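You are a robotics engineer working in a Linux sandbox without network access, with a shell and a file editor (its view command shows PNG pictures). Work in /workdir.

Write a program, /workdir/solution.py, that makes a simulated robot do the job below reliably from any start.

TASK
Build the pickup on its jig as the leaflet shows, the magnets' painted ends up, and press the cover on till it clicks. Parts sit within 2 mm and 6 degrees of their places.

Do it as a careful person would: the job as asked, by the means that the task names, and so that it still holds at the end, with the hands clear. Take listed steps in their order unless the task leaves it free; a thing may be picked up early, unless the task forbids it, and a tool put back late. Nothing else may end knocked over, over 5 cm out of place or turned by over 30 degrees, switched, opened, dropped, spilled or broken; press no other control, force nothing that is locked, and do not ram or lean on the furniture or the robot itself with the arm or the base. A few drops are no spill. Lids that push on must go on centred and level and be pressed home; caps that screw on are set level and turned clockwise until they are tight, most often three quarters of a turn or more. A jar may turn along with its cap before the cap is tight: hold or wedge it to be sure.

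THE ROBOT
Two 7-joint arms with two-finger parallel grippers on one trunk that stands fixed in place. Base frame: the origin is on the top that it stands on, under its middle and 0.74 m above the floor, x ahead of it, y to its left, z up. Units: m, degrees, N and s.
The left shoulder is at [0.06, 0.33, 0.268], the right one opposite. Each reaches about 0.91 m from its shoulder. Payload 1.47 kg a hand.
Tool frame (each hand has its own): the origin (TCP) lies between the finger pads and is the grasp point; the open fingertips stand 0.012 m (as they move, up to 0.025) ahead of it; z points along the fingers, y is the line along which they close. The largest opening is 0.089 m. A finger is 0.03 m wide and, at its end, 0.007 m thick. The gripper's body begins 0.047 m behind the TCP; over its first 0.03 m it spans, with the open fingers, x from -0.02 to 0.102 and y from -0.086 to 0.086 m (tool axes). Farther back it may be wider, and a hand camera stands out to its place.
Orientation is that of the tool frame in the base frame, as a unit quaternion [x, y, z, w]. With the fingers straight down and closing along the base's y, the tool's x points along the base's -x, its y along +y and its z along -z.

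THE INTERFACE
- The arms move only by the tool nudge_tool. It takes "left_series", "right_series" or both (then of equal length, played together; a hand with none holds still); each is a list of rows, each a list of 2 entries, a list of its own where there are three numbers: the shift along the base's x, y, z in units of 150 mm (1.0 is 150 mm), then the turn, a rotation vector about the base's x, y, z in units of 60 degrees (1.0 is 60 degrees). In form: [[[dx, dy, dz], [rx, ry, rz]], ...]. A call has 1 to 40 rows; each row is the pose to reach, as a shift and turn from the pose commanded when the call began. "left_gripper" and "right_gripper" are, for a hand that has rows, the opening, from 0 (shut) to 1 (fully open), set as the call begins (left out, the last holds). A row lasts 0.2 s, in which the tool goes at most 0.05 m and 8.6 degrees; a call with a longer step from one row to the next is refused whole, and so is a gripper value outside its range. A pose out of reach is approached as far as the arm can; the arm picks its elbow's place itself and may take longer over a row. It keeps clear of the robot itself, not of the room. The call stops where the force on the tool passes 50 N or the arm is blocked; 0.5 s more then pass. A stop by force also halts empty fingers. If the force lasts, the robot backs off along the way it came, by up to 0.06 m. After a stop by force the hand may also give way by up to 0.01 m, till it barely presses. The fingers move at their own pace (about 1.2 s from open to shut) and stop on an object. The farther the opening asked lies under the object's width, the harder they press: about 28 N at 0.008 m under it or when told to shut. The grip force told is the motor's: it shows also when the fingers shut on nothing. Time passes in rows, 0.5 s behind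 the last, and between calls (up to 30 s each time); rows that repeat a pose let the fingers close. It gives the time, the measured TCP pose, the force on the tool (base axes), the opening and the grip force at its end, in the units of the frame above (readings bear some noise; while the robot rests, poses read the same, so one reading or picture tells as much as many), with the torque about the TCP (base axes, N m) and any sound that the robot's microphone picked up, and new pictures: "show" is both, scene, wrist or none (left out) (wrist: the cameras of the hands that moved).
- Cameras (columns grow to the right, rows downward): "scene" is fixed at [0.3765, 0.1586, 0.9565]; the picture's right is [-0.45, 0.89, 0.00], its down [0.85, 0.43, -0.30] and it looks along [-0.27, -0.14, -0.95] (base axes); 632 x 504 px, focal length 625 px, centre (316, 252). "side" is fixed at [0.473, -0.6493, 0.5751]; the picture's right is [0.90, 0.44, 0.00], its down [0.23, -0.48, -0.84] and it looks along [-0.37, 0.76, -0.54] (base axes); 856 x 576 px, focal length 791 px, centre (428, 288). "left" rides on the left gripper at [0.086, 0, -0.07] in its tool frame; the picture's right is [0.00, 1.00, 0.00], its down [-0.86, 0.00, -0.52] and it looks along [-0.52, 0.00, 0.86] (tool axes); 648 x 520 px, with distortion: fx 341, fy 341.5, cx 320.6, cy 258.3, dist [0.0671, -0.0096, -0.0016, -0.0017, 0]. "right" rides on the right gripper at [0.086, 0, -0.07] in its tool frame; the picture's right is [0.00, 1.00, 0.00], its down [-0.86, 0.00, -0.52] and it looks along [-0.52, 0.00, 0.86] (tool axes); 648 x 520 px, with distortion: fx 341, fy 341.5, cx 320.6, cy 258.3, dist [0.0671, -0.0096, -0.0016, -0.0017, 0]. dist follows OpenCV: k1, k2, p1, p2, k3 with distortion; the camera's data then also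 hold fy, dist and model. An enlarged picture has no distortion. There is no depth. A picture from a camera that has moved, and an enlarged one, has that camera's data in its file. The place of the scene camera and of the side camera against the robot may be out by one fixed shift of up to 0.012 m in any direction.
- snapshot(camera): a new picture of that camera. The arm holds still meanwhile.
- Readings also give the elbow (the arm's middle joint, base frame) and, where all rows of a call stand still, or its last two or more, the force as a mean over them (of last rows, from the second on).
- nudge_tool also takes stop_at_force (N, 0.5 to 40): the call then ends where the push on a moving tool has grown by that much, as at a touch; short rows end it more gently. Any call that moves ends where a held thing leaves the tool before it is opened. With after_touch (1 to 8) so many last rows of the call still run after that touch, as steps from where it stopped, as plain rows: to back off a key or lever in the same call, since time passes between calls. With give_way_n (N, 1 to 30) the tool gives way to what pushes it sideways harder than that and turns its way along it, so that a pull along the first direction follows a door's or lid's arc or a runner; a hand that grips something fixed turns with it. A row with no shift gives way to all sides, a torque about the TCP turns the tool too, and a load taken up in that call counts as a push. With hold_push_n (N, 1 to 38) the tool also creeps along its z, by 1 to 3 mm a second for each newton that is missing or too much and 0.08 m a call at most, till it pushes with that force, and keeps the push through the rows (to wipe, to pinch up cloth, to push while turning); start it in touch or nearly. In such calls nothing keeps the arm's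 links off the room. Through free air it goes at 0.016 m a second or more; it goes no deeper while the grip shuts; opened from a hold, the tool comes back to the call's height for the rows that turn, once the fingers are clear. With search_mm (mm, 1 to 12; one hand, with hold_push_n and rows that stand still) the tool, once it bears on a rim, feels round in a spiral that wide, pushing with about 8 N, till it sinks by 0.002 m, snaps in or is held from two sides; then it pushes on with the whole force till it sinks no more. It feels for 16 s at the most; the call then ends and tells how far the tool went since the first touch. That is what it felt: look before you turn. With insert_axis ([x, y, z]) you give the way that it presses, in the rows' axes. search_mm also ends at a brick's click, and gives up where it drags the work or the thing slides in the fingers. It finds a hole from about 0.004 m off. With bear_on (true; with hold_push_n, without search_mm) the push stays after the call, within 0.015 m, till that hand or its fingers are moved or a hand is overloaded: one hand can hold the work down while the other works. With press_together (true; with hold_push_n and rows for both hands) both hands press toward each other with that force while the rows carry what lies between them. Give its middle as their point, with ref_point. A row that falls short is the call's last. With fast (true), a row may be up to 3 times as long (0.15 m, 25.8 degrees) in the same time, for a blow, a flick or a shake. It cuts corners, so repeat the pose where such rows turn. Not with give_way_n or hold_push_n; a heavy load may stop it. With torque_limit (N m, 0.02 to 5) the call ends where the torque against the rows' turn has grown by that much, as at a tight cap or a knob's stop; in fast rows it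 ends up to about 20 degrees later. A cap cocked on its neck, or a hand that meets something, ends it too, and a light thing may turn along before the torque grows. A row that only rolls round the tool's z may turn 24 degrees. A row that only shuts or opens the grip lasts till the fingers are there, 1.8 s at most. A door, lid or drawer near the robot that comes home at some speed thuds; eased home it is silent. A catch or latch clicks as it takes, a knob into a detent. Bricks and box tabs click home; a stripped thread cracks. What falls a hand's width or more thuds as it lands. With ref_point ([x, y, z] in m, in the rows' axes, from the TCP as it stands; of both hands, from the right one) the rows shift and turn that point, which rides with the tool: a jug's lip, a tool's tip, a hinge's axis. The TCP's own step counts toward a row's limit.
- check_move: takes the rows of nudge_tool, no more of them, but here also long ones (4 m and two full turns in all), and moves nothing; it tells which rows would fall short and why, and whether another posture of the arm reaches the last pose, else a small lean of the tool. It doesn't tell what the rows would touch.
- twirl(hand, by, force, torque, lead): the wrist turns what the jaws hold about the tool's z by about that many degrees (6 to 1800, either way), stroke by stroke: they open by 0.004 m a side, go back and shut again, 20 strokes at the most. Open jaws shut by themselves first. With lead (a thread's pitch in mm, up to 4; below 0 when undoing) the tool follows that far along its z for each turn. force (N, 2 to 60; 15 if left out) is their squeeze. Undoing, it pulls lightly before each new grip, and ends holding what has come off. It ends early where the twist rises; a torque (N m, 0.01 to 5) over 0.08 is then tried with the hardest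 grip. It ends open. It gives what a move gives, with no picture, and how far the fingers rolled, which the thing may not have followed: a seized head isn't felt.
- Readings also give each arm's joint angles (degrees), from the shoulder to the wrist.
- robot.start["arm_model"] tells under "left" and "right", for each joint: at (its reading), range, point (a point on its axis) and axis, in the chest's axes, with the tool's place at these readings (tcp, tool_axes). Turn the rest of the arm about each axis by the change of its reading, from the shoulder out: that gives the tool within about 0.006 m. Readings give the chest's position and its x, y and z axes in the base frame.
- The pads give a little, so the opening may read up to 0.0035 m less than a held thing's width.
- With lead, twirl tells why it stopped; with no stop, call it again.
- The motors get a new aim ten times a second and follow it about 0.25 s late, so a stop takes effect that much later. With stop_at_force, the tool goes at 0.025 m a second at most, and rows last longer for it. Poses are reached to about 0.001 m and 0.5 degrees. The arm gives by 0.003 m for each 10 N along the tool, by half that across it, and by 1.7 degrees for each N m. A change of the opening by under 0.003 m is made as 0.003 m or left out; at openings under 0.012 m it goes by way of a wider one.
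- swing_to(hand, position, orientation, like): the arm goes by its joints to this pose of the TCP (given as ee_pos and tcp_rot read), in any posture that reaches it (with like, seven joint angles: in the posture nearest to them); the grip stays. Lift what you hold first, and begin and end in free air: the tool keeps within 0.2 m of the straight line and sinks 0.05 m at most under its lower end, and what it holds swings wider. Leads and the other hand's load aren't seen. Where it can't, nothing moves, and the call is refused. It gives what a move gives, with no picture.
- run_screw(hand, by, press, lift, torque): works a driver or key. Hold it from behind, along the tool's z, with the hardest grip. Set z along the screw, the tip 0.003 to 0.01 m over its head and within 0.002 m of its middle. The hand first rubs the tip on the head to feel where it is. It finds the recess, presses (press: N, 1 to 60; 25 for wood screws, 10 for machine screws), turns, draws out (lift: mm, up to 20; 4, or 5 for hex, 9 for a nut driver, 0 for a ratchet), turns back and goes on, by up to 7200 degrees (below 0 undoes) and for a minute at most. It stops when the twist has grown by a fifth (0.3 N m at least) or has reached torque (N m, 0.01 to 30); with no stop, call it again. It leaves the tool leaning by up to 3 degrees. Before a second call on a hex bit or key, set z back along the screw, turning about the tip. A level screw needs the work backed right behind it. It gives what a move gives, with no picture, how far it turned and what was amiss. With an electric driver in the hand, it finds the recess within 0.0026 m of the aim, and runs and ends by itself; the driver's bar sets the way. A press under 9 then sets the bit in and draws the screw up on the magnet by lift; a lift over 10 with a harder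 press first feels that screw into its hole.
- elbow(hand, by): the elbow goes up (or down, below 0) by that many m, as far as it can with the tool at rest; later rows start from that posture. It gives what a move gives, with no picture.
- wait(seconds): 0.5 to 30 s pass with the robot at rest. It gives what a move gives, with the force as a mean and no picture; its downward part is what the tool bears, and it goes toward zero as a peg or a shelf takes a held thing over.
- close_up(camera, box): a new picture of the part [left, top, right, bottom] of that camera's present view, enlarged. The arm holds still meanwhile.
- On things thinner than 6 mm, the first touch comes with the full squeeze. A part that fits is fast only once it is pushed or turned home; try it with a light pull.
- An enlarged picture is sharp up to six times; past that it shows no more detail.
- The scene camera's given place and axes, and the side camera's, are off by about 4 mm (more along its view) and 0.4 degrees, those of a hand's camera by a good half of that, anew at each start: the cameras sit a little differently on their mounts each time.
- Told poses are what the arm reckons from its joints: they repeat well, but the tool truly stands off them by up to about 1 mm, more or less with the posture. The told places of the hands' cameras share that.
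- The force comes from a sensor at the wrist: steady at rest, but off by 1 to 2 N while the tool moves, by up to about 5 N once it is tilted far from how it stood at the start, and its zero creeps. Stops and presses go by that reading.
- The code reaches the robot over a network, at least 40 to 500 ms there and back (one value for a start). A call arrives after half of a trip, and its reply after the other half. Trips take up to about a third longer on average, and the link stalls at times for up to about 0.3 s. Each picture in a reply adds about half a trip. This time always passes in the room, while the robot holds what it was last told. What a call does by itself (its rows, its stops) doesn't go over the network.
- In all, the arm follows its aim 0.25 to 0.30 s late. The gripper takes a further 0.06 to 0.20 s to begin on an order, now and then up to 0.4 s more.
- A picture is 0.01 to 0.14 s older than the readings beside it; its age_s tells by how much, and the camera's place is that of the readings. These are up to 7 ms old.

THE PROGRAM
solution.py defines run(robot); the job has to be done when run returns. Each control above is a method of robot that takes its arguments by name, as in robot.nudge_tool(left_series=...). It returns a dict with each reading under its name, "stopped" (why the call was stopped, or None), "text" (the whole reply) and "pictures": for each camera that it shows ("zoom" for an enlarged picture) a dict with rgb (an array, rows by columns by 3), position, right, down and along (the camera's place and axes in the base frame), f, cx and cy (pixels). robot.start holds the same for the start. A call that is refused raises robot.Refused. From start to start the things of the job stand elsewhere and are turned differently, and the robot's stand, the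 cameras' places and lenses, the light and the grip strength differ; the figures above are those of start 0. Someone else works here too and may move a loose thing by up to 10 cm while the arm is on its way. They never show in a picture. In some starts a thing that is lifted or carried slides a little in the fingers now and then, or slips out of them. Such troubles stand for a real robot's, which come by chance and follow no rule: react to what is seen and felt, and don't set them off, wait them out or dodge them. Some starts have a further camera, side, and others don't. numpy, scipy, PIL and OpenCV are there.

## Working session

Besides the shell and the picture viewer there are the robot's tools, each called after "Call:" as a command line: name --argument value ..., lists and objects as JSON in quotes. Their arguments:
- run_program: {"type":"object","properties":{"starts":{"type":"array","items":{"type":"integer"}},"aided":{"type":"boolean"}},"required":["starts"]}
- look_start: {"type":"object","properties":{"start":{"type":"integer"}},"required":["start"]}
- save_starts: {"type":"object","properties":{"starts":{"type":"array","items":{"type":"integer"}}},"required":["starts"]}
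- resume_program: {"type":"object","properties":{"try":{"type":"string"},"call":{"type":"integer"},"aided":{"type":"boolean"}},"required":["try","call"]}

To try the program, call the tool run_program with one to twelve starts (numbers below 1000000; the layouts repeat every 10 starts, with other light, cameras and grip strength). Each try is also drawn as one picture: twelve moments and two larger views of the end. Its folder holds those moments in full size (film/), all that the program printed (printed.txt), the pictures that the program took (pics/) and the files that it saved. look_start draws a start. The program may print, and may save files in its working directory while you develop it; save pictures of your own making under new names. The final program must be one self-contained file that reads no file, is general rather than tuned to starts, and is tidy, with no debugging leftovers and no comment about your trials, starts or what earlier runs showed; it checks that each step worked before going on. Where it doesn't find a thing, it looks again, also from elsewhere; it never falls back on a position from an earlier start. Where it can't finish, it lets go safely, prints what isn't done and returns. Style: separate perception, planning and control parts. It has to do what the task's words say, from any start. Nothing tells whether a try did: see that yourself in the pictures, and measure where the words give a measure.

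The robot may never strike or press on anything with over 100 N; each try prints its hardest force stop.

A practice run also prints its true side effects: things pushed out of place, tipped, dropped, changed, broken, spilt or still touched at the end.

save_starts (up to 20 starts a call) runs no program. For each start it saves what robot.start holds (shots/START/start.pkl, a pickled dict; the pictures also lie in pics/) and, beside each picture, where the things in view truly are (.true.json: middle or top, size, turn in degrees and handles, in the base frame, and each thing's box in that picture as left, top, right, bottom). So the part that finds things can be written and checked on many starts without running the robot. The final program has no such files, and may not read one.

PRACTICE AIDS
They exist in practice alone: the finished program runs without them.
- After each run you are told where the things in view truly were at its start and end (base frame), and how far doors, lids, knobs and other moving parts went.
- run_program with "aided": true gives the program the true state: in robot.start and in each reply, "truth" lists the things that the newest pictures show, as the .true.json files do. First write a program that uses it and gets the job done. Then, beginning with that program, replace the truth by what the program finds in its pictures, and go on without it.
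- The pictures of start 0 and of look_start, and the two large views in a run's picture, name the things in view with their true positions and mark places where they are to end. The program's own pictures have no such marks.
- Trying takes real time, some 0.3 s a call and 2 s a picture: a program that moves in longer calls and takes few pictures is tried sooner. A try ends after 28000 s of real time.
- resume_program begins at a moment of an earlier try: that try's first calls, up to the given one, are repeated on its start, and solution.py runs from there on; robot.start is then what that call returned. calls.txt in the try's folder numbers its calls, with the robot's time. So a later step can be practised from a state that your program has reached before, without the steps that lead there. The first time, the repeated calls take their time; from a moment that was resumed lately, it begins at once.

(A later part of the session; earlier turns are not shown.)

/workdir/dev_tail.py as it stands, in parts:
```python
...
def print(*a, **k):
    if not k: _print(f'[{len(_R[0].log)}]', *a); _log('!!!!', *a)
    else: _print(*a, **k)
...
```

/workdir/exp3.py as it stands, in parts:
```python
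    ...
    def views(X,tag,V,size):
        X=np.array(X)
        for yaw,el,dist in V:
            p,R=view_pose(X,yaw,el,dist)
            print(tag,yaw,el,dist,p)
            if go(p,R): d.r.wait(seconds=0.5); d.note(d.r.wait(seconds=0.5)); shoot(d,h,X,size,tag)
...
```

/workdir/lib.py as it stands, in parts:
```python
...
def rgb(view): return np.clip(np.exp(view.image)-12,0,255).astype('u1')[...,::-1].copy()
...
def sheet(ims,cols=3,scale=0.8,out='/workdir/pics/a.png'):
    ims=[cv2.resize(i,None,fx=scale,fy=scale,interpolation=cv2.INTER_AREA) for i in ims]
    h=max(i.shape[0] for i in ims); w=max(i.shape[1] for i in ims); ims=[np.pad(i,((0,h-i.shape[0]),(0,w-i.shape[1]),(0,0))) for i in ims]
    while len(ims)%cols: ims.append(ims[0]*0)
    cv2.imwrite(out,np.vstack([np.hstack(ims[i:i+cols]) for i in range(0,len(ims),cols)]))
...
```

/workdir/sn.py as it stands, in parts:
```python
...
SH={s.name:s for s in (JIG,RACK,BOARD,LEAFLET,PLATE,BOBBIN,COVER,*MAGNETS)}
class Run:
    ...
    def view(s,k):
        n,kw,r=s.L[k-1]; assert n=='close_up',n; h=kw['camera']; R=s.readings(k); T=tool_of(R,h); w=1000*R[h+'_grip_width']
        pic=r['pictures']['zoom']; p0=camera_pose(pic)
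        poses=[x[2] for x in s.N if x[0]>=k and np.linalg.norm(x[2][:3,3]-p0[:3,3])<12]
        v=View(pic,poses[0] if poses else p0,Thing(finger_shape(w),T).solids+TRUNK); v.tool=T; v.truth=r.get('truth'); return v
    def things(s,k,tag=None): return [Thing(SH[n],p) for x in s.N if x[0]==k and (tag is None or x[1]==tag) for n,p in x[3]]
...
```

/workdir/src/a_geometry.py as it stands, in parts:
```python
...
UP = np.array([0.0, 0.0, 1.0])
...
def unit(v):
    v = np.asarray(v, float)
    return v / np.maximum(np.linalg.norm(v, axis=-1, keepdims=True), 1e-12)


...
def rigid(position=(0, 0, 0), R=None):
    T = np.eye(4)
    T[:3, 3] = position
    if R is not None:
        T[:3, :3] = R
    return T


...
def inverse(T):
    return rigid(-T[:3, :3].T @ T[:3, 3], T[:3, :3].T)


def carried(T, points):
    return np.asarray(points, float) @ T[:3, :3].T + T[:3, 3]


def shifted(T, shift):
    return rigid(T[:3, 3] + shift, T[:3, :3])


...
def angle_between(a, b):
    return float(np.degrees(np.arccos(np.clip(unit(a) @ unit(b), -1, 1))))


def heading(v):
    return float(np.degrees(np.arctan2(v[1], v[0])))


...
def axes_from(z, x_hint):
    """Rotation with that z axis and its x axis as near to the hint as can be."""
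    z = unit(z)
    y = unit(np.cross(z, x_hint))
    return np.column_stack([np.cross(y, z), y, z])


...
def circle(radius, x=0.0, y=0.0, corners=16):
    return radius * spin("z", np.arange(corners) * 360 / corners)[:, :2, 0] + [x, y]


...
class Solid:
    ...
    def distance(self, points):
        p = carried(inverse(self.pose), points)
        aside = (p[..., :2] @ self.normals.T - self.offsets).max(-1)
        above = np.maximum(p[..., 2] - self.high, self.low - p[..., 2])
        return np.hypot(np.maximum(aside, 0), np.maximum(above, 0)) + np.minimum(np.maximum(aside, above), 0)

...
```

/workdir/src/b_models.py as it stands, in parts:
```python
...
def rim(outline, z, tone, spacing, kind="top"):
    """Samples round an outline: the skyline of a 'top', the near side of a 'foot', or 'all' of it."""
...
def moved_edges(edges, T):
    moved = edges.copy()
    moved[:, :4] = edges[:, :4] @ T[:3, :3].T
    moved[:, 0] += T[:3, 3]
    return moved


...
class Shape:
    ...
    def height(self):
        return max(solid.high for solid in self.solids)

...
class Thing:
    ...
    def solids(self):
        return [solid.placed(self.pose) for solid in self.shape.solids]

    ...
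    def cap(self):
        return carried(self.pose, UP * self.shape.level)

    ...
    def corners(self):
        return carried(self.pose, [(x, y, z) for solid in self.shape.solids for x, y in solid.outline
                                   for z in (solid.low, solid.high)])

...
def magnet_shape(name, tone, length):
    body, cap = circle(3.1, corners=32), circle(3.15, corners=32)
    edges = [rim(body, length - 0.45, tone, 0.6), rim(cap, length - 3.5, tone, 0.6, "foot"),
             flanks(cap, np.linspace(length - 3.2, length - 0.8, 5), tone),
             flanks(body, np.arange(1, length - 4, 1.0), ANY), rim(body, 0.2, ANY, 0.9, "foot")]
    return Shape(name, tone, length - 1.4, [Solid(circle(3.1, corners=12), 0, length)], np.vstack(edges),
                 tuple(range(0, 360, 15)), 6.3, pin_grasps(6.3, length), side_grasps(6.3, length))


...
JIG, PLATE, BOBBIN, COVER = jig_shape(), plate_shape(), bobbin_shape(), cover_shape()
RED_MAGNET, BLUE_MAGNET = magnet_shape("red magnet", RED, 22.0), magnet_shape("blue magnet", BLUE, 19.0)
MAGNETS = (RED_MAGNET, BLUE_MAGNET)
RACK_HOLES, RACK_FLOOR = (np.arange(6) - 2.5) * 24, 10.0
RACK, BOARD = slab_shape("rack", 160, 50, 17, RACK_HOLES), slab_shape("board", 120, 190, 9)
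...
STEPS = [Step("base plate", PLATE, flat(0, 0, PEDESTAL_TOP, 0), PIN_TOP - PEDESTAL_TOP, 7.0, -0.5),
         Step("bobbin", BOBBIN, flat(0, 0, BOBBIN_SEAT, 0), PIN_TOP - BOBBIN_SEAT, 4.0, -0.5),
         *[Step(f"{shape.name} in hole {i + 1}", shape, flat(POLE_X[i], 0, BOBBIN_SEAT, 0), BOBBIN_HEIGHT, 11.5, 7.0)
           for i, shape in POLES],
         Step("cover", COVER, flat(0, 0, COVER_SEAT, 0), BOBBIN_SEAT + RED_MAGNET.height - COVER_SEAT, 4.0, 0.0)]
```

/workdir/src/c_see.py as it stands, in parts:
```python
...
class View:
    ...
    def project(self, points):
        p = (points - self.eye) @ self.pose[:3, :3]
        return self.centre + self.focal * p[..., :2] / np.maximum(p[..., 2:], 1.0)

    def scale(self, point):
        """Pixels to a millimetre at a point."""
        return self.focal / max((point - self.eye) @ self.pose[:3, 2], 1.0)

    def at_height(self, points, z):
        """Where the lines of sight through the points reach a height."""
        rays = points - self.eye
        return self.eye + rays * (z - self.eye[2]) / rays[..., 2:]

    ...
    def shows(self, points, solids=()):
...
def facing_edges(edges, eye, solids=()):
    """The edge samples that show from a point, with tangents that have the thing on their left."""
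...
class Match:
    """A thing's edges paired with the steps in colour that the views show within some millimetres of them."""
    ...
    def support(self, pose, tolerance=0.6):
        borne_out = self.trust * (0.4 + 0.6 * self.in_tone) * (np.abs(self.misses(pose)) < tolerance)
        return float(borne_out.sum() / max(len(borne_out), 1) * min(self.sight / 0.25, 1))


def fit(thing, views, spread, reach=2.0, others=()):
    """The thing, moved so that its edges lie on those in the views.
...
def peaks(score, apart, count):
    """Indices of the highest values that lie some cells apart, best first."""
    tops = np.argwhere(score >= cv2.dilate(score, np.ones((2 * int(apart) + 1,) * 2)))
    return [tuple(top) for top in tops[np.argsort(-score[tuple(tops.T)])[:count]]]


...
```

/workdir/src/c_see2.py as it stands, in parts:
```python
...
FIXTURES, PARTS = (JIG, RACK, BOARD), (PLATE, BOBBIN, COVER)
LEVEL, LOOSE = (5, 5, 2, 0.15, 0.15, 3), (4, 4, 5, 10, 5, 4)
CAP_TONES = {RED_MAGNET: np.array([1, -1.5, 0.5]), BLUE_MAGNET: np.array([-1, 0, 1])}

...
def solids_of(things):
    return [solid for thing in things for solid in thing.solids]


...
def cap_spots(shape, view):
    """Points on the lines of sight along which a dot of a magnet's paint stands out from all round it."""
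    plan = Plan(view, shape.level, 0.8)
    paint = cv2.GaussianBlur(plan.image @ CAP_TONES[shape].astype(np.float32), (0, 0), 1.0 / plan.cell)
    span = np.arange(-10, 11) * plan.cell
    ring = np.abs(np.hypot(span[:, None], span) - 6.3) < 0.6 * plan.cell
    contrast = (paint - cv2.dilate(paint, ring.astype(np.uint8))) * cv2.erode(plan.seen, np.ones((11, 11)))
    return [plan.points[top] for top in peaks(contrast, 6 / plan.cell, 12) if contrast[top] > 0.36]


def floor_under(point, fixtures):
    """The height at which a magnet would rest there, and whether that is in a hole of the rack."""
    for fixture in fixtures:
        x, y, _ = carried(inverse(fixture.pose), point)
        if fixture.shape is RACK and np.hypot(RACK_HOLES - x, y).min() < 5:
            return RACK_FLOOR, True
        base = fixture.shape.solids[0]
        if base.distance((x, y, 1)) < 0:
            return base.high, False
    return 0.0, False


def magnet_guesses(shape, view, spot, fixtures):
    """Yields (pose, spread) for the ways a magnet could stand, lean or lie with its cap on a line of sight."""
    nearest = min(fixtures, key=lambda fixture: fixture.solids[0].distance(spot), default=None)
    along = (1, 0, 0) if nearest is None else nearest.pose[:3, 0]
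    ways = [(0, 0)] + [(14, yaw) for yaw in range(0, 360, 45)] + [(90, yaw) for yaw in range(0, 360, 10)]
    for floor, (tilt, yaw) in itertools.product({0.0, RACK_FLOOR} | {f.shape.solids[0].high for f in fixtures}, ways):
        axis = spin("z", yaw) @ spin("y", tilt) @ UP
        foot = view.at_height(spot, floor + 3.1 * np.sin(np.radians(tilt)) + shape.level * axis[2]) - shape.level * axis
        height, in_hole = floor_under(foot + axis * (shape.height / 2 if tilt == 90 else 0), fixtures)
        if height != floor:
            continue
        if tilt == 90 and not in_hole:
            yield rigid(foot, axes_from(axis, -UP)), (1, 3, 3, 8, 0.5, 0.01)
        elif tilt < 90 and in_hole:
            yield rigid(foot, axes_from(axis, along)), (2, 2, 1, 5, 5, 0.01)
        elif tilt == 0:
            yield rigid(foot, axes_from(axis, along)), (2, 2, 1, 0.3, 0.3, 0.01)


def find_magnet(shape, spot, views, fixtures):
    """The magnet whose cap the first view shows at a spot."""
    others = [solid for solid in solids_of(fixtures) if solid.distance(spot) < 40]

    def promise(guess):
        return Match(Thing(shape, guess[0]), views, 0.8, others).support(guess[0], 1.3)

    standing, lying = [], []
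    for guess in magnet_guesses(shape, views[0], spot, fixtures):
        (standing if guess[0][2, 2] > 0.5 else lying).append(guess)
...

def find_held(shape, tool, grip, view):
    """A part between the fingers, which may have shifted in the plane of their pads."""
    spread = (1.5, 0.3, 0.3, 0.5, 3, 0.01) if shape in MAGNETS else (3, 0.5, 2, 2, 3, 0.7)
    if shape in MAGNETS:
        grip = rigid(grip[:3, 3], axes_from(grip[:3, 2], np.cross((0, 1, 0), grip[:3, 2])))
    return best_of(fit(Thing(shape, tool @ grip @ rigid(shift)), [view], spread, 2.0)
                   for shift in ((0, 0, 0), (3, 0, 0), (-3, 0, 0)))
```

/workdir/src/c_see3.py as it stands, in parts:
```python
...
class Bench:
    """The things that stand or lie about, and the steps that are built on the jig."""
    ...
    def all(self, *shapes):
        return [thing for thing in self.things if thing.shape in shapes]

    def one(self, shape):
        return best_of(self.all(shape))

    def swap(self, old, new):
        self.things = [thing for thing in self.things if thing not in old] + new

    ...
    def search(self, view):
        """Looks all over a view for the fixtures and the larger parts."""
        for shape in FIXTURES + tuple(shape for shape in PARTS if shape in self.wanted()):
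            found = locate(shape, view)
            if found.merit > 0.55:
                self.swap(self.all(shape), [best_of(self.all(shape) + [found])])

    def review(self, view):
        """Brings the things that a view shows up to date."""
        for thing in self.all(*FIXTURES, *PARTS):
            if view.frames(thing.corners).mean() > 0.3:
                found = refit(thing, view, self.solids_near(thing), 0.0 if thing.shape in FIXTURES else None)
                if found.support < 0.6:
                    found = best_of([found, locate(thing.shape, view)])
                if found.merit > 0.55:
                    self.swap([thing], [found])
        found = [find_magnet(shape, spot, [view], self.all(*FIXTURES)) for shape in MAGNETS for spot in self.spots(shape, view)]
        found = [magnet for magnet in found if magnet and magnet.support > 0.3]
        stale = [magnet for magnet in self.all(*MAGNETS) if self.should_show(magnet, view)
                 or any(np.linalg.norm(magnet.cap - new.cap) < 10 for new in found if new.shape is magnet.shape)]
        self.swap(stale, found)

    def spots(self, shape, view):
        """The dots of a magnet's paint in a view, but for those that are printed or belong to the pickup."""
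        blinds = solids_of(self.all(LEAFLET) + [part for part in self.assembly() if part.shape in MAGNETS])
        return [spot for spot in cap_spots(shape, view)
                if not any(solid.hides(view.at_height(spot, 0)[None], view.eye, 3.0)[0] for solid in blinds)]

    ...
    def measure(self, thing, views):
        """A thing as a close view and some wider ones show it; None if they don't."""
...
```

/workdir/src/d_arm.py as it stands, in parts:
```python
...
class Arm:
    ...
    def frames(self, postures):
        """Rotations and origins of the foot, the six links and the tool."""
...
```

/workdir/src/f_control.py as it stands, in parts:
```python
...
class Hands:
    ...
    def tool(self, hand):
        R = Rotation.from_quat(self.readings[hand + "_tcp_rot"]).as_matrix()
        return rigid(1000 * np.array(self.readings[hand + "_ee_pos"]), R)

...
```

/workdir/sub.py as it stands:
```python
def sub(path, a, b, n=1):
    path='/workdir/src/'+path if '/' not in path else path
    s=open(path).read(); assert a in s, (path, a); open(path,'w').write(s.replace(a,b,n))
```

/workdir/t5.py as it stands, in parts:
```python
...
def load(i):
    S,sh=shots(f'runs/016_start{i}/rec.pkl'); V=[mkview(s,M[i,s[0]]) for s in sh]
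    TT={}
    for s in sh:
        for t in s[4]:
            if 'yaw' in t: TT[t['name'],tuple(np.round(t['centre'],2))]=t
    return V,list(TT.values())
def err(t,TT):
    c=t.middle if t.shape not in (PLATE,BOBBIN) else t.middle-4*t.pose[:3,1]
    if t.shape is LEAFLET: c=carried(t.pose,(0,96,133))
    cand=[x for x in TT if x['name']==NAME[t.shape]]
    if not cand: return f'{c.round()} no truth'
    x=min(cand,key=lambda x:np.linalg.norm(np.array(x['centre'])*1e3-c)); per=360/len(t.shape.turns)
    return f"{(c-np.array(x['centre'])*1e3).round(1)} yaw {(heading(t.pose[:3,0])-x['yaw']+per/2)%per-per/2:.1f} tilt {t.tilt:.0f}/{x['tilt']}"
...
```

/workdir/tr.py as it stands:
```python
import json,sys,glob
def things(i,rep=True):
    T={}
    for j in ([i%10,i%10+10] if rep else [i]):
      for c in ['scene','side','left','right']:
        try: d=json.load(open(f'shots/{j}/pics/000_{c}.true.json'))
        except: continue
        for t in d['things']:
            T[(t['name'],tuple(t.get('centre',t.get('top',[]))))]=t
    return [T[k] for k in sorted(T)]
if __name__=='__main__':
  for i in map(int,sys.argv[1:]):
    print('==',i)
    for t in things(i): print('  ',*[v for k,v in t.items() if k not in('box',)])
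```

```bash
cd /workdir; python3 - <<'E'
from sub import sub
s=open('src/c_see2.py').read()
a=s.index('def floor_under'); b=s.index('def find_held')
s=s[:a]+'''def floor_under(point, fixtures):
    """The height at which a small thing would rest there."""
    for fixture in fixtures:
        x, y, _ = carried(inverse(fixture.pose), point)
        if fixture.shape is RACK and np.hypot(RACK_HOLES - x, y).min() < 1.8:
            return RACK_FLOOR
        base = fixture.shape.solids[0]
        if base.distance((x, y, 1)) < 0:
            return base.high
    return 0.0


def slid(pose, point, view, height):
    """A pose, moved along the line of sight till a point that rides with it is at a height.

    A picture tells a thing's direction much better than its distance.
    """
    return shifted(pose, view.at_height(point, height) - point)


def grounded(thing, view, fixtures):
    """A fixture set on the table, or a part lifted out of what it lies on."""
    floor = 0.0 if thing.shape in FIXTURES else min(floor_under(corner, fixtures) for corner in thing.corners)
    lift = floor - (thing.pose[2, 3] if thing.shape in FIXTURES else thing.corners[:, 2].min())
    if lift < 0 and thing.shape not in FIXTURES:
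        return thing
    return replace(thing, pose=slid(thing.pose, thing.cap, view, thing.cap[2] + lift))


def magnet_guesses(shape, view, spot, fixtures):
    """Yields (pose, spread) for the ways a magnet could stand, lie or lean in the rack with its cap on a line of sight."""
    nearest = min(fixtures, key=lambda fixture: fixture.solids[0].distance(spot), default=None)
    along = (1, 0, 0) if nearest is None else nearest.pose[:3, 0]
    for floor in {0.0, RACK_FLOOR} | {fixture.shape.solids[0].high for fixture in fixtures}:
        foot = view.at_height(spot, floor + shape.level) - shape.level * UP
        if floor_under(foot, fixtures) == floor:
            yield rigid(foot, axes_from(UP, along)), STANDING
        for axis in map(level_direction, range(0, 360, 10)):
            foot = view.at_height(spot, floor + shape.width / 2) - shape.level * axis
            if floor_under(foot + axis * shape.height / 2, fixtures) == floor != RACK_FLOOR:
                yield rigid(foot, axes_from(axis, -UP)), LYING
    for rack, x in itertools.product([fixture for fixture in fixtures if fixture.shape is RACK], RACK_HOLES):
        pivot = carried(rack.pose, (x, 0, RACK_FLOOR + 4))
        axis = unit(view.at_height(spot, RACK_FLOOR + shape.level - 0.3) - pivot)
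        if 4 < angle_between(axis, UP) < 22:
            yield rigid(pivot - 4 * axis, axes_from(axis, along)), LEANING


def find_magnet(shape, spot, views, fixtures):
    """The magnet whose cap the first view shows at a spot; all views help to tell how it stands."""
    others = [solid for solid in solids_of(fixtures) if solid.distance(spot) < 40]

    def promise(guess):
        return Match(Thing(shape, guess[0]), views, 0.8, others).support(guess[0], 1.3)

    guessed = list(magnet_guesses(shape, views[0], spot, fixtures))
    lying = sorted((guess for guess in guessed if guess[1] is LYING), key=promise)[-2:]
    fitted = [(fit(Thing(shape, pose), views, spread, 1.0, others).pose, spread)
              for pose, spread in [guess for guess in guessed if guess[1] is not LYING] + lying]
    best = max(fitted, key=lambda guess: promise(guess) - 0.08 * (guess[1] is not STANDING), default=None)
    return best and replace(fit(Thing(shape, best[0]), views[:1], best[1], 0.6, others), support=promise(best))


'''+s[b:]
s=s.replace("CAP_TONES =","STANDING, LEANING, LYING = (2, 2, 0.01, 0.01, 0.01, 0.01), (0.5, 0.5, 0.01, 4, 4, 0.01), (0.01, 2, 2, 8, 0.01, 0.01)\nCAP_TONES =")
open('src/c_see2.py','w').write(s)
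sub('c_see3.py',"self.swap([thing], [found])\n        found = [find","self.swap([thing], [grounded(found, view, self.all(*FIXTURES))])\n        found = [find")
sub('c_see3.py',"for thing in self.all(*FIXTURES, *PARTS):","for thing in self.all(*FIXTURES) + self.all(*PARTS):")
sub('b_models.py',"rim(cap, length - 3.5, tone","rim(cap, length - 3.25, tone")
sub('b_models.py',"np.linspace(length - 3.2, length - 0.8, 5)","np.linspace(length - 3.0, length - 0.8, 5)")
E
cat > t20.py <<'E'
exec(open('sn.py').read().split("if __name__")[0])
NAME={RED_MAGNET:'red-tipped pole magnet',BLUE_MAGNET:'blue-tipped pole magnet'}
def cmp(m,TT):
    cand=[x for x in TT if x['name']==NAME[m.shape] and 'centre' in x]
    if not cand: return None
    x=min(cand,key=lambda x:np.linalg.norm(np.array(x['centre'])*1e3-m.middle)); e=m.middle-np.array(x['centre'])*1e3
    return e,x['tilt']
if __name__=='__main__':
  for run in sys.argv[1:]:
    R=Run(run); E=[]; n=0; seen=set(); last=None
    for k,tag,pose,th in R.N:
        if tag not in('review','measure') or R.L[k-1][0]!='close_up': continue
        v=R.view(k)
        if np.linalg.norm(v.eye-pose[:3,3])>1: continue
        if tag=='review':
            B=Bench(); B.things=[Thing(SH[a],p) for a,p in th if SH[a] not in MAGNETS+PARTS]
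            B.built=STEPS[:-1] if B.all(JIG) else []
            B.review(v); last=(B,v)
            for m in B.all(*MAGNETS):
                c=cmp(m,v.truth)
                if c is None or np.linalg.norm(c[0])>3.2 or abs(m.tilt-c[1])>5: print(run,k,'BAD',m.shape.name,m.pose[:3,3].round(),f't{m.tilt:.0f} s{m.support:.2f}/{m.sight:.2f}',c)
                else: n+=1
        elif th and SH[th[0][0]] in MAGNETS and last:
            B,w=last; t=Thing(SH[th[0][0]],th[0][1]); t=B.nearest(t.shape,t.middle,25); m=t and B.measure(t,[v,w])
            print(run,k,'measure',m and (f't{m.tilt:.0f} s{m.support:.2f}',cmp(m,v.truth)),'yaw',round(heading(v.tool[:3,0])))
    print(run,'good',n)
E
(python3 t20.py 019_start4 019_start3 > o1.txt 2>&1 &  python3 t20.py 019_start1 019_start9 > o2.txt 2>&1; wait); cat o1.txt o2.txt | sed 's/array//g' | cut -c1-150
```

```text
019_start4 89 BAD blue magnet [78. 63. -0.] t0 s1.00/1.00 (([-3.83,  0.41, -0.5 ]), 0)
019_start4 95 measure ('t0 s0.96', (([ 0.5 ,  0.65, -0.  ]), 0)) yaw 0
019_start4 121 measure ('t0 s0.98', (([ 0.41,  0.47, -0.  ]), 0)) yaw 0
019_start4 154 measure ('t0 s0.95', (([ 0.02,  0.49, -0.5 ]), 0)) yaw 0
019_start4 189 measure ('t0 s0.97', (([ 0.2 ,  0.29, -0.5 ]), 0)) yaw 0
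019_start4 221 measure ('t0 s0.99', (([ 0.3 ,  0.31, -0.5 ]), 0)) yaw 16
019_start4 229 measure ('t0 s0.98', (([ 0.53,  1.  , -0.5 ]), 0)) yaw 0
019_start4 249 measure ('t0 s0.94', (([ 0.3 ,  0.54, -0.5 ]), 0)) yaw -90
019_start4 255 measure ('t0 s1.00', (([ 0.38,  1.03, -0.5 ]), 0)) yaw -90
019_start4 263 measure ('t0 s0.99', (([ 0.4 ,  0.77, -0.5 ]), 0)) yaw -90
019_start4 282 measure ('t0 s0.99', (([ 0.38,  0.67, -0.5 ]), 0)) yaw -88
019_start4 288 measure ('t0 s0.96', (([ 0.76,  0.96, -0.5 ]), 0)) yaw -90
019_start4 296 measure ('t0 s0.99', (([ 0.5 ,  0.57, -0.5 ]), 0)) yaw -90
019_start4 309 BAD blue magnet [78. 62. -0.] t0 s1.00/1.00 (([-3.52, -0.95, -0.5 ]), 0)
019_start4 317 measure ('t0 s0.98', (([ 0.58,  0.52, -0.5 ]), 0)) yaw 74
019_start4 325 measure ('t0 s0.90', (([ 0.01, -0.94, -0.5 ]), 0)) yaw 75
019_start4 359 measure ('t0 s0.93', (([ 0.53, -0.04, -0.5 ]), 0)) yaw -165
019_start4 good 37
019_start3 88 measure ('t0 s0.99', (([-0.73, -0.07, -0.  ]), 0)) yaw 0
019_start3 120 measure ('t0 s0.99', (([-0.66,  0.04, -0.  ]), 0)) yaw 15
019_start3 148 BAD blue magnet [ 177. -270.   10.] t7 s1.00/0.68 (([-0.03, -0.38, -0.31]), 0)
019_start3 150 measure ('t0 s0.99', (([-0.64,  0.68, -0.5 ]), 0)) yaw -60
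019_start3 183 measure ('t0 s0.98', (([-0.96,  0.97, -0.5 ]), 0)) yaw -45
019_start3 good 20
019_start1 120 BAD blue magnet [ 215. -412.    3.] t90 s0.89/0.26 (([-1.03, -5.75, -6.85]), 0)
019_start1 128 measure ('t0 s0.98', (([-0.75,  0.64, -0.  ]), 0)) yaw -60
019_start1 153 BAD blue magnet [ 101. -235.   -0.] t0 s1.00/1.00 (([-2.46,  2.01, -0.5 ]), 0)
019_start1 160 measure ('t2 s0.97', (([-0.81, -0.04, -0.  ]), 0)) yaw -59
019_start1 186 BAD blue magnet [ 101. -234.    0.] t0 s1.00/0.53 (([-1.66,  2.84, -0.5 ]), 0)
019_start1 211 BAD red magnet [ 153. -415.    3.] t90 s0.89/0.72 (([ 0.8 , -1.97, -7.85]), 0)
019_start1 213 measure ('t0 s0.98', (([-0.39,  0.18, -0.  ]), 0)) yaw -104
019_start1 217 BAD red magnet [ 175. -345.   17.] t0 s0.99/1.00 (([-1.64, -0.72,  7.  ]), 0)
019_start1 good 100
019_start9 92 measure ('t0 s1.00', (([-0.92, -0.21, -0.  ]), 0)) yaw -75
019_start9 118 measure ('t0 s0.99', (([-0.51, -0.14, -0.  ]), 0)) yaw 0
019_start9 150 measure ('t0 s1.00', (([-0.91,  0.05, -0.5 ]), 0)) yaw 30
019_start9 180 measure ('t0 s0.98', (([-1.69,  0.25, -0.5 ]), 0)) yaw 0
019_start9 208 measure ('t0 s1.00', (([-0.9 ,  0.21, -0.5 ]), 0)) yaw 0
019_start9 good 20
```

```bash
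cd /workdir; cat > t21.py <<'E'
exec(open('sn.py').read().split("if __name__")[0])
ims=[]
for a in sys.argv[1:]:
    run,k,col,x,y=a.split(','); k=int(k); shape=RED_MAGNET if col=='r' else BLUE_MAGNET
    R=Run(run); v=R.view(k); B=Bench(); B.things=[t for t in R.things(k,'review') if t.shape in FIXTURES]; B.things=[B.one(s) for s in FIXTURES if B.all(s)]; B.review(v); fx=B.all(*FIXTURES)
    spot=min(cap_spots(shape,v),key=lambda s:np.hypot(s[0]-float(x),s[1]-float(y)))
    others=[s for s in solids_of(fx) if s.distance(spot)<40]
    pr=lambda p:Match(Thing(shape,p),[v],0.8,others)
    G=[(pr(p).support(p,1.3),p,s) for p,s in magnet_guesses(shape,v,spot,fx)]
    G=[g for g in G if g[2] is not LYING]+sorted([g for g in G if g[2] is LYING],key=lambda g:-g[0])[:1]
    print(a,spot.round(),'eye',v.eye.round(),'scale',round(v.scale(spot),1),'rack',B.one(RACK).pose[:3,3])
    for g in G:
        t=fit(Thing(shape,g[1]),[v],g[2],1.0,others); print('   ',round(g[0],2),round(pr(t.pose).support(t.pose,1.3),2),'tight',round(t.support,2),round(t.sight,2),t.pose[:3,3].round(1),round(t.tilt))
        c=v.project(t.cap).astype(int); z=int(round(9/v.scale(t.middle)))
        big=cv2.resize(rgb(v),None,fx=z,fy=z,interpolation=cv2.INTER_CUBIC); big=np.clip(255*(big/255.)**0.7,0,255).astype('u1')
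        e=facing_edges(moved_edges(t.shape.edges,t.pose),v.eye,t.solids); e=e[v.shows(e[:,0],others)]
        for x in (v.project(e[:,0])+0.5)*z-0.5: cv2.circle(big,(int(x[0]*16),int(x[1]*16)),14,(0,255,0),-1,cv2.LINE_AA,4)
        x0,y0=np.maximum(z*c-[150,150],0); ims.append(big[y0:y0+300,x0:x0+300])
sheet(ims,4,1.0)
E
python3 t21.py 019_start1,120,b,208,-401 019_start1,211,r,144,-406 019_start1,217,r,177,-344 019_start3,148,b,177,-268
```

```text
019_start1,120,b,208,-401 [ 207. -399.   18.] eye [ 269. -379.  159.] scale 3.7 rack [ 176.12 -379.81    0.  ]
    0.3 0.34 tight 0.21 0.84 [ 207.2 -399.5    0. ] 0
    0.86 0.84 tight 0.58 0.28 [ 213.4 -413.7    3.1] 90
019_start1,211,r,144,-406 [ 144. -405.   21.] eye [ 197. -436.  198.] scale 3.2 rack [ 176.64 -379.45    0.  ]
    0.77 0.78 tight 0.73 1.0 [ 143.5 -405.5   -0. ] 0
    0.7 0.89 tight 0.7 0.72 [ 153.3 -415.     3.2] 90
019_start1,217,r,177,-344 [ 177. -341.   21.] eye [ 154. -389.  219.] scale 2.7 rack [ 176.02 -379.19   -0.  ]
    0.93 0.99 tight 0.49 1.0 [ 175.4 -344.7   17. ] 0
    0.92 0.92 tight 0.77 0.74 [ 176.1 -343.3   10. ] 0
    0.64 0.58 tight 0.42 0.83 [ 173.8 -320.9   20.2] 90
019_start3,148,b,177,-268 [ 176. -265.   18.] eye [ 165. -270.  191.] scale 3.8 rack [ 176.83 -279.42   -0.  ]
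    0.23 0.19 tight 0.13 1.0 [ 175.2 -265.3   17. ] 0
    0.33 1.0 tight 1.0 0.68 [ 177.1 -269.    10.2] 5
    0.58 0.48 tight 0.3 0.59 [ 180.2 -282.6   20.1] 90
```

View /workdir/pics/a.png

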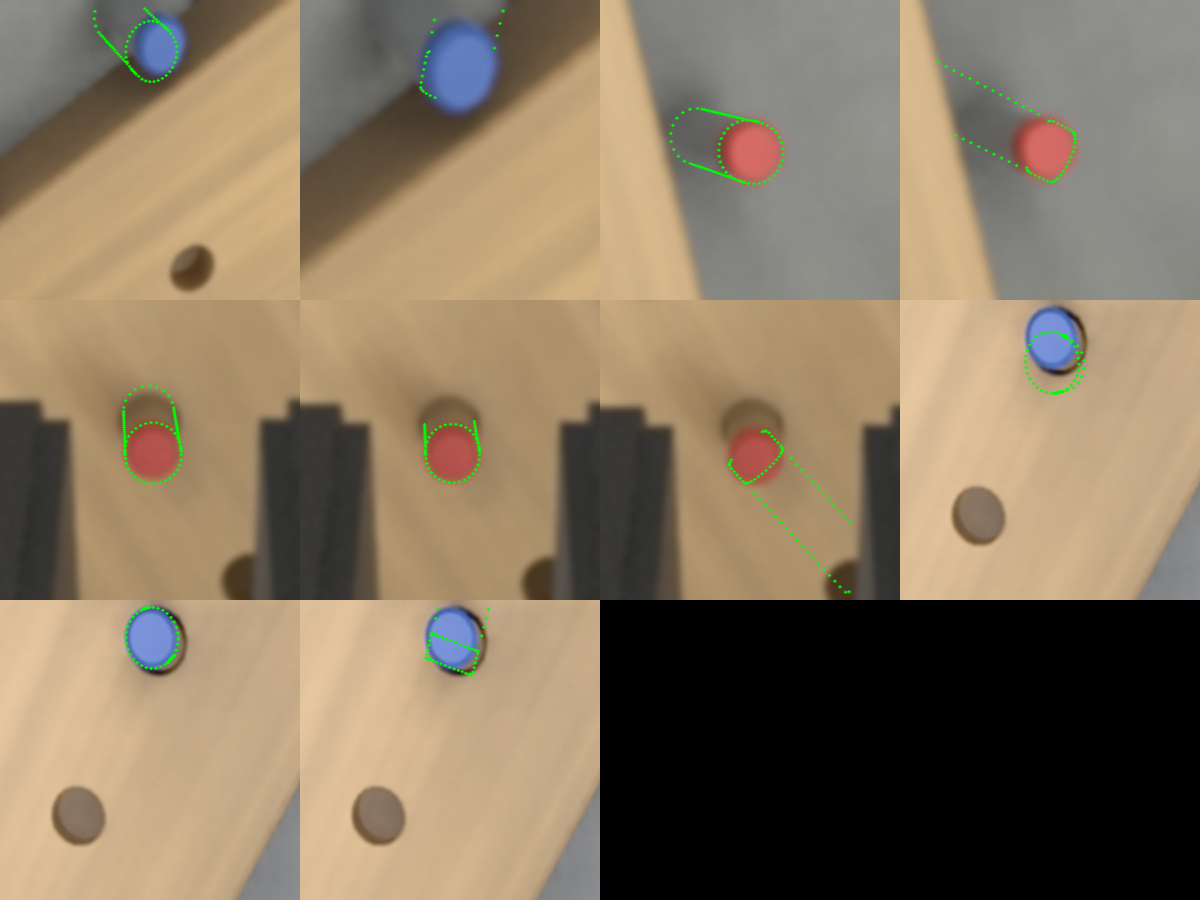

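```bash
cd /workdir; python3 - <<'E'
from sub import sub
sub('c_see2.py',"""    return [plan.points[top] for top in peaks(contrast, 6 / plan.cell, 12) if contrast[top] > 0.36]
""","""    return [plan.points[(np.linalg.norm(plan.points - plan.points[top], axis=2) < 6) & (paint > paint[top] - contrast[top] / 2)].mean(0)
            for top in peaks(contrast, 6 / plan.cell, 12) if contrast[top] > 0.36]
""")
sub('c_see2.py',"""def floor_under(point, fixtures):
    \"\"\"The height at which a small thing would rest there.\"\"\"
    for fixture in fixtures:
        x, y, _ = carried(inverse(fixture.pose), point)
        if fixture.shape is RACK and np.hypot(RACK_HOLES - x, y).min() < 1.8:
            return RACK_FLOOR
        base = fixture.shape.solids[0]
        if base.distance((x, y, 1)) < 0:
            return base.high
    return 0.0
""","""def floor_under(point, fixtures):
    \"\"\"The height at which a thing would rest there.\"\"\"
    bases = [fixture.solids[0] for fixture in fixtures]
    return max([base.high for base in bases if base.distance((*point[:2], base.high / 2)) < 0], default=0.0)
""")
s=open('src/c_see2.py').read()
a=s.index("    for floor in {0.0, RACK_FLOOR}"); b=s.index('def find_magnet')
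s=s[:a]+'''    holes = [carried(rack.pose, (x, 0, RACK_FLOOR)) for rack in fixtures if rack.shape is RACK for x in RACK_HOLES]
    for floor in {0.0} | {fixture.shape.solids[0].high for fixture in fixtures}:
        foot = view.at_height(spot, floor + shape.level) - shape.level * UP
        if floor_under(foot, fixtures) == floor and all(np.linalg.norm(foot - bottom) > 10 for bottom in holes):
            yield rigid(foot, axes_from(UP, along)), STANDING
        for axis in map(level_direction, range(0, 360, 10)):
            foot = view.at_height(spot, floor + shape.width / 2) - shape.level * axis
            if floor_under(foot + axis * shape.height / 2, fixtures) == floor:
                yield rigid(foot, axes_from(axis, -UP)), LYING
    for bottom in holes:
        cap, pivot = view.at_height(spot, RACK_FLOOR + shape.level), bottom + 4 * UP
        if np.linalg.norm((cap - bottom)[:2]) < 2:
            yield rigid(cap - shape.level * UP, axes_from(UP, along)), STANDING
        if angle_between(cap - pivot, UP) < 22:
            yield rigid(pivot - 4 * unit(cap - pivot), axes_from(cap - pivot, along)), LEANING


'''+s[b:]
s=s.replace("""        return Match(Thing(shape, guess[0]), views, 0.8, others).support(guess[0], 1.3)
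""","""        match = Match(Thing(shape, guess[0]), views, 0.8, others)
        return (match.support(guess[0]) + match.support(guess[0], 1.3)) / 2
""").replace("fitted = [(fit(Thing(shape, pose), views, spread, 1.0, others)","fitted = [(fit(Thing(shape, pose), views, spread, 1.3, others)")
open('src/c_see2.py','w').write(s)
E
cat > t22.py <<'E'
exec(open('t5.py').read().split("if __name__")[0])
for i in map(int,sys.argv[1:]):
    V,TT=load(i); B=Bench(); good=0
    for v in V: B.search(v)
    for j,v in enumerate(V):
        if v.eye[2]<150: continue
        B.review(v)
        for m in B.all(*MAGNETS):
            if not v.frames(m.cap): continue
            x=min([x for x in TT if x['name']==NAME[m.shape]],key=lambda x:np.linalg.norm(np.array(x['centre'])*1e3-m.middle)); e=m.middle-np.array(x['centre'])*1e3
            if np.linalg.norm(e)<5 and abs(m.tilt-x['tilt'])<7: good+=1
            elif np.linalg.norm(e)<40: print(i,j,m.shape.name,m.pose[:3,3].round(),f't{m.tilt:.0f}/{x["tilt"]} s{m.support:.2f}',e.round(1))
    print(i,'good',good,'cover',B.all(COVER) and err(B.one(COVER),TT))
E
( (python3 t20.py 019_start4 019_start3; python3 t22.py 0 1 2 3 4) > o1.txt 2>&1 &  (python3 t20.py 019_start1 019_start9; python3 t22.py 5 6 7 8 9) > o2.txt 2>&1; wait); cat o1.txt o2.txt | grep -v "measure ('t0 s\(0.[789]\|1\)" | sed 's/array//g' | cut -c1-150
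```

```text
019_start4 89 BAD blue magnet [78. 63. -0.] t0 s1.00/1.00 (([-3.83,  0.41, -0.5 ]), 0)
019_start4 309 BAD blue magnet [78. 62. -0.] t0 s1.00/1.00 (([-3.52, -0.94, -0.5 ]), 0)
019_start4 good 37
019_start3 good 21
0 good 17 cover [1.4 0.1 0.5] yaw -0.1 tilt 26/25
1 5 blue magnet [  98. -238.   -0.] t0/0 s0.94 [-5.1 -1.5 -0.5]
1 6 red magnet [ 139. -408.   -0.] t0/0 s0.90 [-4.7 -2.5 -0. ]
1 6 blue magnet [ 203. -403.    0.] t0/0 s0.95 [-4.8 -2.3 -0.5]
1 6 blue magnet [ 129. -434.   -0.] t0/0 s0.92 [-5.3 -3.2 -0.5]
1 6 blue magnet [ 210. -371.   -0.] t0/0 s0.95 [-4.5 -2.2 -0.5]
1 6 blue magnet [  97. -239.   -0.] t0/0 s0.94 [-5.7 -1.6 -0.5]
1 good 9 cover [-2.5 -0.9  2.3] yaw 0.9 tilt 7/0
2 1 red magnet [ 141. -122.   -0.] t0/0 s0.95 [ 5.1 -0.9 -0. ]
2 1 red magnet [ 209. -193.    3.] t90/0 s0.85 [ 4.7  5.5 -7.8]
2 1 blue magnet [ 182. -169.   10.] t0/0 s1.00 [ 4.9 -0.7 -0.5]
2 1 blue magnet [ 217. -157.   -0.] t0/0 s0.76 [ 5.1 -0.8 -0.5]
2 1 blue magnet [ 114. -152.    0.] t0/0 s0.97 [ 5.1 -0.7 -0.5]
2 2 red magnet [ 209. -193.    3.] t90/0 s0.85 [ 4.7  5.5 -7.8]
2 2 red magnet [ 141. -122.    0.] t0/0 s0.95 [ 5.1 -0.9  0. ]
2 2 red magnet [ 211. -210.    0.] t0/0 s0.78 [ 5.1 -0.7  0. ]
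2 2 blue magnet [ 182. -169.   10.] t0/0 s1.00 [ 5.  -0.7 -0.5]
2 2 blue magnet [ 217. -157.   -0.] t0/0 s0.81 [ 5.2 -0.8 -0.5]
2 2 blue magnet [ 114. -152.    0.] t0/0 s0.99 [ 5.2 -0.7 -0.5]
2 2 blue magnet [ 145. -170.   -0.] t0/0 s0.71 [ 5.  -0.7 -0.5]
2 3 red magnet [ 209. -193.    3.] t90/0 s0.85 [ 4.7  5.5 -7.8]
2 6 blue magnet [ 106. -141.    3.] t90/0 s1.00 [-6.9  1.3 -6.9]
2 good 17 cover [-319.6  -57.8    0.4] yaw 70.8 tilt 47/9
3 good 17 cover [-3.4 -0.2  0.3] yaw 0.6 tilt 30/30
4 1 red magnet [ 160. -166.    3.] t90/0 s0.81 [ 7.6 -2.9 -7.9]
4 good 25 cover [-3.7  0.4  0.7] yaw -0.1 tilt 2/0
019_start1 96 BAD red magnet [ 143. -406.    3.] t90 s1.00/0.72 (([-10.46,  -4.91,  -7.85]), 0)
019_start1 100 BAD red magnet [ 148. -404.    3.] t90 s0.99/0.70 (([-5.99, -2.78, -7.85]), 0)
019_start1 103 BAD red magnet [ 143. -406.    3.] t90 s1.00/0.72 (([-11.19,  -4.08,  -7.85]), 0)
019_start1 105 BAD red magnet [ 147. -404.    3.] t90 s0.98/0.70 (([-7.16, -2.88, -7.85]), 0)
019_start1 108 BAD red magnet [ 144. -406.    3.] t90 s1.00/0.70 (([-10.77,  -3.17,  -7.85]), 0)
019_start1 120 BAD red magnet [ 147. -405.    3.] t90 s1.00/0.68 (([-7.24, -1.31, -7.85]), 0)
019_start1 153 BAD red magnet [ 148. -404.    3.] t90 s1.00/0.68 (([-6.79, -1.25, -7.85]), 0)
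019_start1 153 BAD blue magnet [ 101. -235.   -0.] t0 s0.94/1.00 (([-2.46,  2.01, -0.5 ]), 0)
019_start1 186 BAD blue magnet [ 101. -234.    0.] t0 s1.00/0.53 (([-1.66,  2.84, -0.5 ]), 0)
019_start1 good 96
019_start9 148 BAD blue magnet [ 146. -264.    3.] t90 s0.98/0.88 (([-2.68, -4.27, -6.85]), 0)
019_start9 178 BAD blue magnet [ 141. -248.    3.] t90 s1.00/0.79 (([-8.36,  3.78, -6.85]), 0)
019_start9 178 BAD blue magnet [ 146. -269.    3.] t90 s1.00/0.63 (([-7.76,  2.68, -6.85]), 0)
019_start9 206 BAD blue magnet [ 150. -267.    3.] t90 s1.00/0.60 (([-4.72, -0.47, -6.85]), 0)
019_start9 good 16
5 5 red magnet [ 204. -336.    3.] t90/0 s0.95 [ -9.  -16.7  -7.8]
5 6 red magnet [ 204. -336.    3.] t90/0 s0.95 [ -9.  -16.7  -7.8]
5 good 13 cover [-0.5  1.   2.4] yaw 0.3 tilt 8/0
6 good 23 cover [-2.9  1.2 -4.2] yaw -1.2 tilt 3/9
7 good 20 cover [-2.1 -0.4 -0.5] yaw 0.0 tilt 9/10
8 good 15 cover [-2.8 -0.   1.6] yaw -0.3 tilt 2/0
9 good 22 cover [-3.8  1.5 -0.9] yaw -0.1 tilt 5/7
```

```bash
cd /workdir; python3 t21.py 019_start1,96,r,144,-406 019_start1,120,r,144,-406 019_start9,178,b,141,-247 019_start9,178,b,145,-268
```

```text
019_start1,96,r,144,-406 [ 144. -406.   21.] eye [ 284. -337.  151.] scale 2.4 rack [ 176.24 -380.15   -0.  ]
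    1.0 1.0 tight 0.74 0.71 [ 143.  -406.3   -0. ] 0
    0.45 0.36 tight 0.28 1.0 [ 162.8 -397.3   17. ] 0
    0.98 1.0 tight 1.0 0.72 [ 143.4 -406.     3.2] 90
019_start1,120,r,144,-406 [ 144. -406.   21.] eye [ 269. -379.  159.] scale 2.8 rack [ 176.12 -379.81    0.  ]
    1.0 1.0 tight 0.78 0.74 [ 143.1 -405.9   -0. ] 0
    0.47 0.34 tight 0.28 1.0 [ 159.6 -402.9   17. ] 0
    0.98 1.0 tight 1.0 0.68 [ 147.5 -404.9    3.2] 90
019_start9,178,b,141,-247 [ 140. -247.   18.] eye [ 307. -332.  191.] scale 2.5 rack [ 175.66 -279.71    0.  ]
    1.0 1.0 tight 0.81 0.79 [ 139.  -246.5   -0. ] 0
    0.65 0.47 tight 0.36 1.0 [ 156.6 -255.    17. ] 0
    1.0 1.0 tight 1.0 0.79 [ 141.1 -247.6    3.1] 90
019_start9,178,b,145,-268 [ 144. -268.   18.] eye [ 307. -332.  191.] scale 2.5 rack [ 175.66 -279.71    0.  ]
    1.0 1.0 tight 0.82 0.68 [ 143.  -267.5   -0. ] 0
    0.58 0.51 tight 0.33 1.0 [ 160.2 -274.2   17. ] 0
    1.0 1.0 tight 1.0 0.63 [ 146.  -268.9    3.2] 90
```

```bash
cd /workdir; cat > t23.py <<'E'
exec(open('t5.py').read().split("if __name__")[0])
for i in map(int,sys.argv[1:]):
    V,TT=load(i); B=Bench()
    for v in V: B.search(v)
    for j,v in enumerate(V):
        if v.eye[2]<150: continue
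        B.review(v); fx=B.all(*FIXTURES)
        for shape in MAGNETS:
          for spot in B.spots(shape,v):
            cand=[x for x in TT if x['name']==NAME[shape]]
            x=min(cand,key=lambda x:np.linalg.norm((v.at_height(spot,x['centre'][2]*1e3)-np.array(x['centre'])*1e3)))
            if np.linalg.norm((v.at_height(spot,x['centre'][2]*1e3)-np.array(x['centre'])*1e3))>16: continue
            others=[s for s in solids_of(fx) if s.distance(spot)<40]
            def pr(p):
                m=Match(Thing(shape,p),[v],0.8,others); return round((m.support(p)+m.support(p,1.3))/2,2)
            G=list(magnet_guesses(shape,v,spot,fx)); L=sorted([g for g in G if g[1] is LYING],key=lambda g:pr(g[0]))[-2:]
            f=lambda gs: max([pr(fit(Thing(shape,p),[v],s,1.3,others).pose) for p,s in gs],default=0)
            a,b,c=f([g for g in G if g[1] is STANDING]),f([g for g in G if g[1] is LEANING]),f(L)
            if x['tilt']>3 or c>a-0.05 or b>a+0.03: print(i,j,shape.name[:4],'tilt',x['tilt'],'stand',a,'lean',b,'lie',c,'angle',round(angle_between(v.eye-spot,UP)),'px/mm',round(v.scale(spot),1))
E
(python3 t23.py 6 2 4 0 1 > o1.txt 2>&1 & python3 t23.py 7 5 9 3 8 > o2.txt 2>&1; wait); cat o1.txt o2.txt
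```

```text
6 1 red  tilt 90 stand 0.69 lean 0 lie 0.82 angle 6 px/mm 1.5
6 1 blue tilt 0 stand 0.86 lean 0.96 lie 0.6 angle 6 px/mm 1.5
6 1 blue tilt 0 stand 0.72 lean 0 lie 0.72 angle 6 px/mm 1.4
6 2 red  tilt 90 stand 0.67 lean 0 lie 0.78 angle 6 px/mm 1.5
6 2 blue tilt 0 stand 0.86 lean 0.93 lie 0.83 angle 6 px/mm 1.5
6 2 blue tilt 0 stand 0.83 lean 0 lie 0.78 angle 8 px/mm 1.5
6 3 red  tilt 90 stand 0.49 lean 0 lie 0.74 angle 32 px/mm 1.5
6 3 blue tilt 0 stand 0.96 lean 0 lie 0.94 angle 37 px/mm 1.5
6 5 red  tilt 90 stand 0.56 lean 0 lie 0.76 angle 35 px/mm 1.6
2 1 red  tilt 0 stand 0.76 lean 0 lie 0.85 angle 6 px/mm 1.4
2 1 blue tilt 0 stand 0.76 lean 0 lie 0.75 angle 5 px/mm 1.4
2 1 blue tilt 0 stand 0.77 lean 0 lie 0.74 angle 4 px/mm 1.5
2 2 red  tilt 0 stand 0.78 lean 0 lie 0.82 angle 6 px/mm 1.4
2 2 blue tilt 0 stand 0.71 lean 0 lie 0.77 angle 4 px/mm 1.5
2 3 red  tilt 0 stand 0.84 lean 0 lie 0.86 angle 36 px/mm 1.4
2 5 blue tilt 0 stand 0.95 lean 0 lie 0.91 angle 36 px/mm 1.6
2 6 blue tilt 0 stand 0.87 lean 0 lie 0.84 angle 29 px/mm 1.0
2 6 blue tilt 0 stand 0.9 lean 0 lie 1.0 angle 36 px/mm 0.9
2 6 blue tilt 0 stand 0.9 lean 0 lie 0.96 angle 35 px/mm 0.9
4 1 red  tilt 0 stand 0.69 lean 0 lie 0.81 angle 4 px/mm 1.5
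4 2 red  tilt 0 stand 0.79 lean 0 lie 0.8 angle 4 px/mm 1.5
4 2 blue tilt 0 stand 0.71 lean 0 lie 0.74 angle 5 px/mm 1.4
4 5 red  tilt 0 stand 0.99 lean 0 lie 0.96 angle 34 px/mm 1.6
4 6 red  tilt 0 stand 0.97 lean 0 lie 0.96 angle 34 px/mm 0.9
0 2 blue tilt 0 stand 1.0 lean 0 lie 0.99 angle 39 px/mm 1.5
0 3 red  tilt 0 stand 0.89 lean 0 lie 0.85 angle 6 px/mm 1.5
0 4 blue tilt 0 stand 0.91 lean 0 lie 0.91 angle 14 px/mm 1.5
0 6 blue tilt 0 stand 0.84 lean 0 lie 0.85 angle 27 px/mm 1.2
1 3 blue tilt 0 stand 0.95 lean 0 lie 0.93 angle 38 px/mm 1.4
1 6 red  tilt 0 stand 0.9 lean 0 lie 0.93 angle 37 px/mm 0.9
7 1 red  tilt 17 stand 0 lean 0.86 lie 0.6 angle 4 px/mm 1.4
7 1 blue tilt 0 stand 0.91 lean 0 lie 0.91 angle 14 px/mm 1.4
7 1 blue tilt 90 stand 0.59 lean 0 lie 0.76 angle 13 px/mm 1.4
7 2 red  tilt 17 stand 0 lean 0.91 lie 0.58 angle 4 px/mm 1.4
7 3 red  tilt 17 stand 0.7 lean 0.95 lie 0.78 angle 35 px/mm 1.4
7 3 blue tilt 90 stand 0.51 lean 0 lie 0.78 angle 40 px/mm 1.4
7 5 red  tilt 17 stand 0 lean 0.94 lie 0.64 angle 29 px/mm 1.6
7 6 red  tilt 17 stand 0.64 lean 0.97 lie 0.79 angle 29 px/mm 1.0
7 6 blue tilt 0 stand 0.95 lean 0.88 lie 0.92 angle 37 px/mm 0.9
7 6 blue tilt 0 stand 0.88 lean 0 lie 0.87 angle 35 px/mm 1.0
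7 6 blue tilt 90 stand 0.54 lean 0 lie 0.86 angle 33 px/mm 1.0
5 1 blue tilt 0 stand 0.92 lean 0.98 lie 0.7 angle 18 px/mm 1.4
5 5 red  tilt 0 stand 0.87 lean 0 lie 0.95 angle 29 px/mm 1.6
5 6 blue tilt 0 stand 0.93 lean 0 lie 0.95 angle 35 px/mm 0.9
9 3 blue tilt 0 stand 0.99 lean 0 lie 0.95 angle 40 px/mm 1.4
9 5 blue tilt 0 stand 0.91 lean 0 lie 0.97 angle 34 px/mm 1.6
9 5 blue tilt 0 stand 0.95 lean 0 lie 0.96 angle 34 px/mm 1.6
9 6 blue tilt 0 stand 0.96 lean 0 lie 0.94 angle 34 px/mm 0.9
9 6 blue tilt 0 stand 0.94 lean 0 lie 0.98 angle 34 px/mm 0.9
3 1 red  tilt 0 stand 0.84 lean 0 lie 0.8 angle 8 px/mm 1.5
8 6 blue tilt 0 stand 0.9 lean 0 lie 0.92 angle 37 px/mm 0.9
```

```bash
cd /workdir; grep -l -r "snap" runs/*/calls.txt runs/*/printed.txt 2>/dev/null | head; python3 - <<'E'
import pickle,glob
for f in sorted(glob.glob('/workdir/runs/*/rec.pkl')):
    try: S,L=pickle.load(open(f,'rb'))
    except Exception as e: continue
    for n,k,r in L:
        if isinstance(r,dict) and 'heard' in r.get('text',''):
            print(f,n,[x for x in r if not x.startswith(('left','right','chest'))],[l for l in r['text'].split('\n') if 'heard' in l], r.get('heard'))
E
```

```text
runs/003_start4/calls.txt
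runs/004_start4/calls.txt
runs/005_start14/calls.txt
runs/008_start14/calls.txt
runs/009_start14/calls.txt
runs/010_start14/calls.txt
runs/011_start14/calls.txt
runs/012_start14/calls.txt
runs/013_start14/calls.txt
runs/014_start14/calls.txt
```

```bash
cd /workdir; grep -h -r -i "heard" runs/*/calls.txt runs/*/printed.txt | cut -c1-200 | head -8; ls runs/014_start14; grep -n -i "heard\|text" runs/014_start14/solution.py | head
```

```text
   >> ['heard: snap']
calls.txt
film
film.png
pics
printed.txt
solution.py
295:    def move(s,h,T,grip=None,step=30,hold=0,say=True,text=False,**kw):
300:        if say: print('move',h[0],T[:3,3].round(1),'err',gap(T,s.pose(h)).round(1),(r['stopped'] or '')[:70],'F',r[h+'_force'],'w',r[h+'_grip_width'],r[h+'_gripper_force'],r['t'],[l for l in r['text'].split('\n') if 'ound' in l or 'click' in l],{k:v for k,v in r.items() if 'ound' in k})
301:        if text: print(r['text'])
303:            raise SystemExit('SHORT'+str([l for l in r['text'].split('\n') if 'reach' in l]))
339:def tail(r): print('   >>',[l for l in r['text'].split('\n') if not l.startswith(('left','right','chest','t:'))])
```

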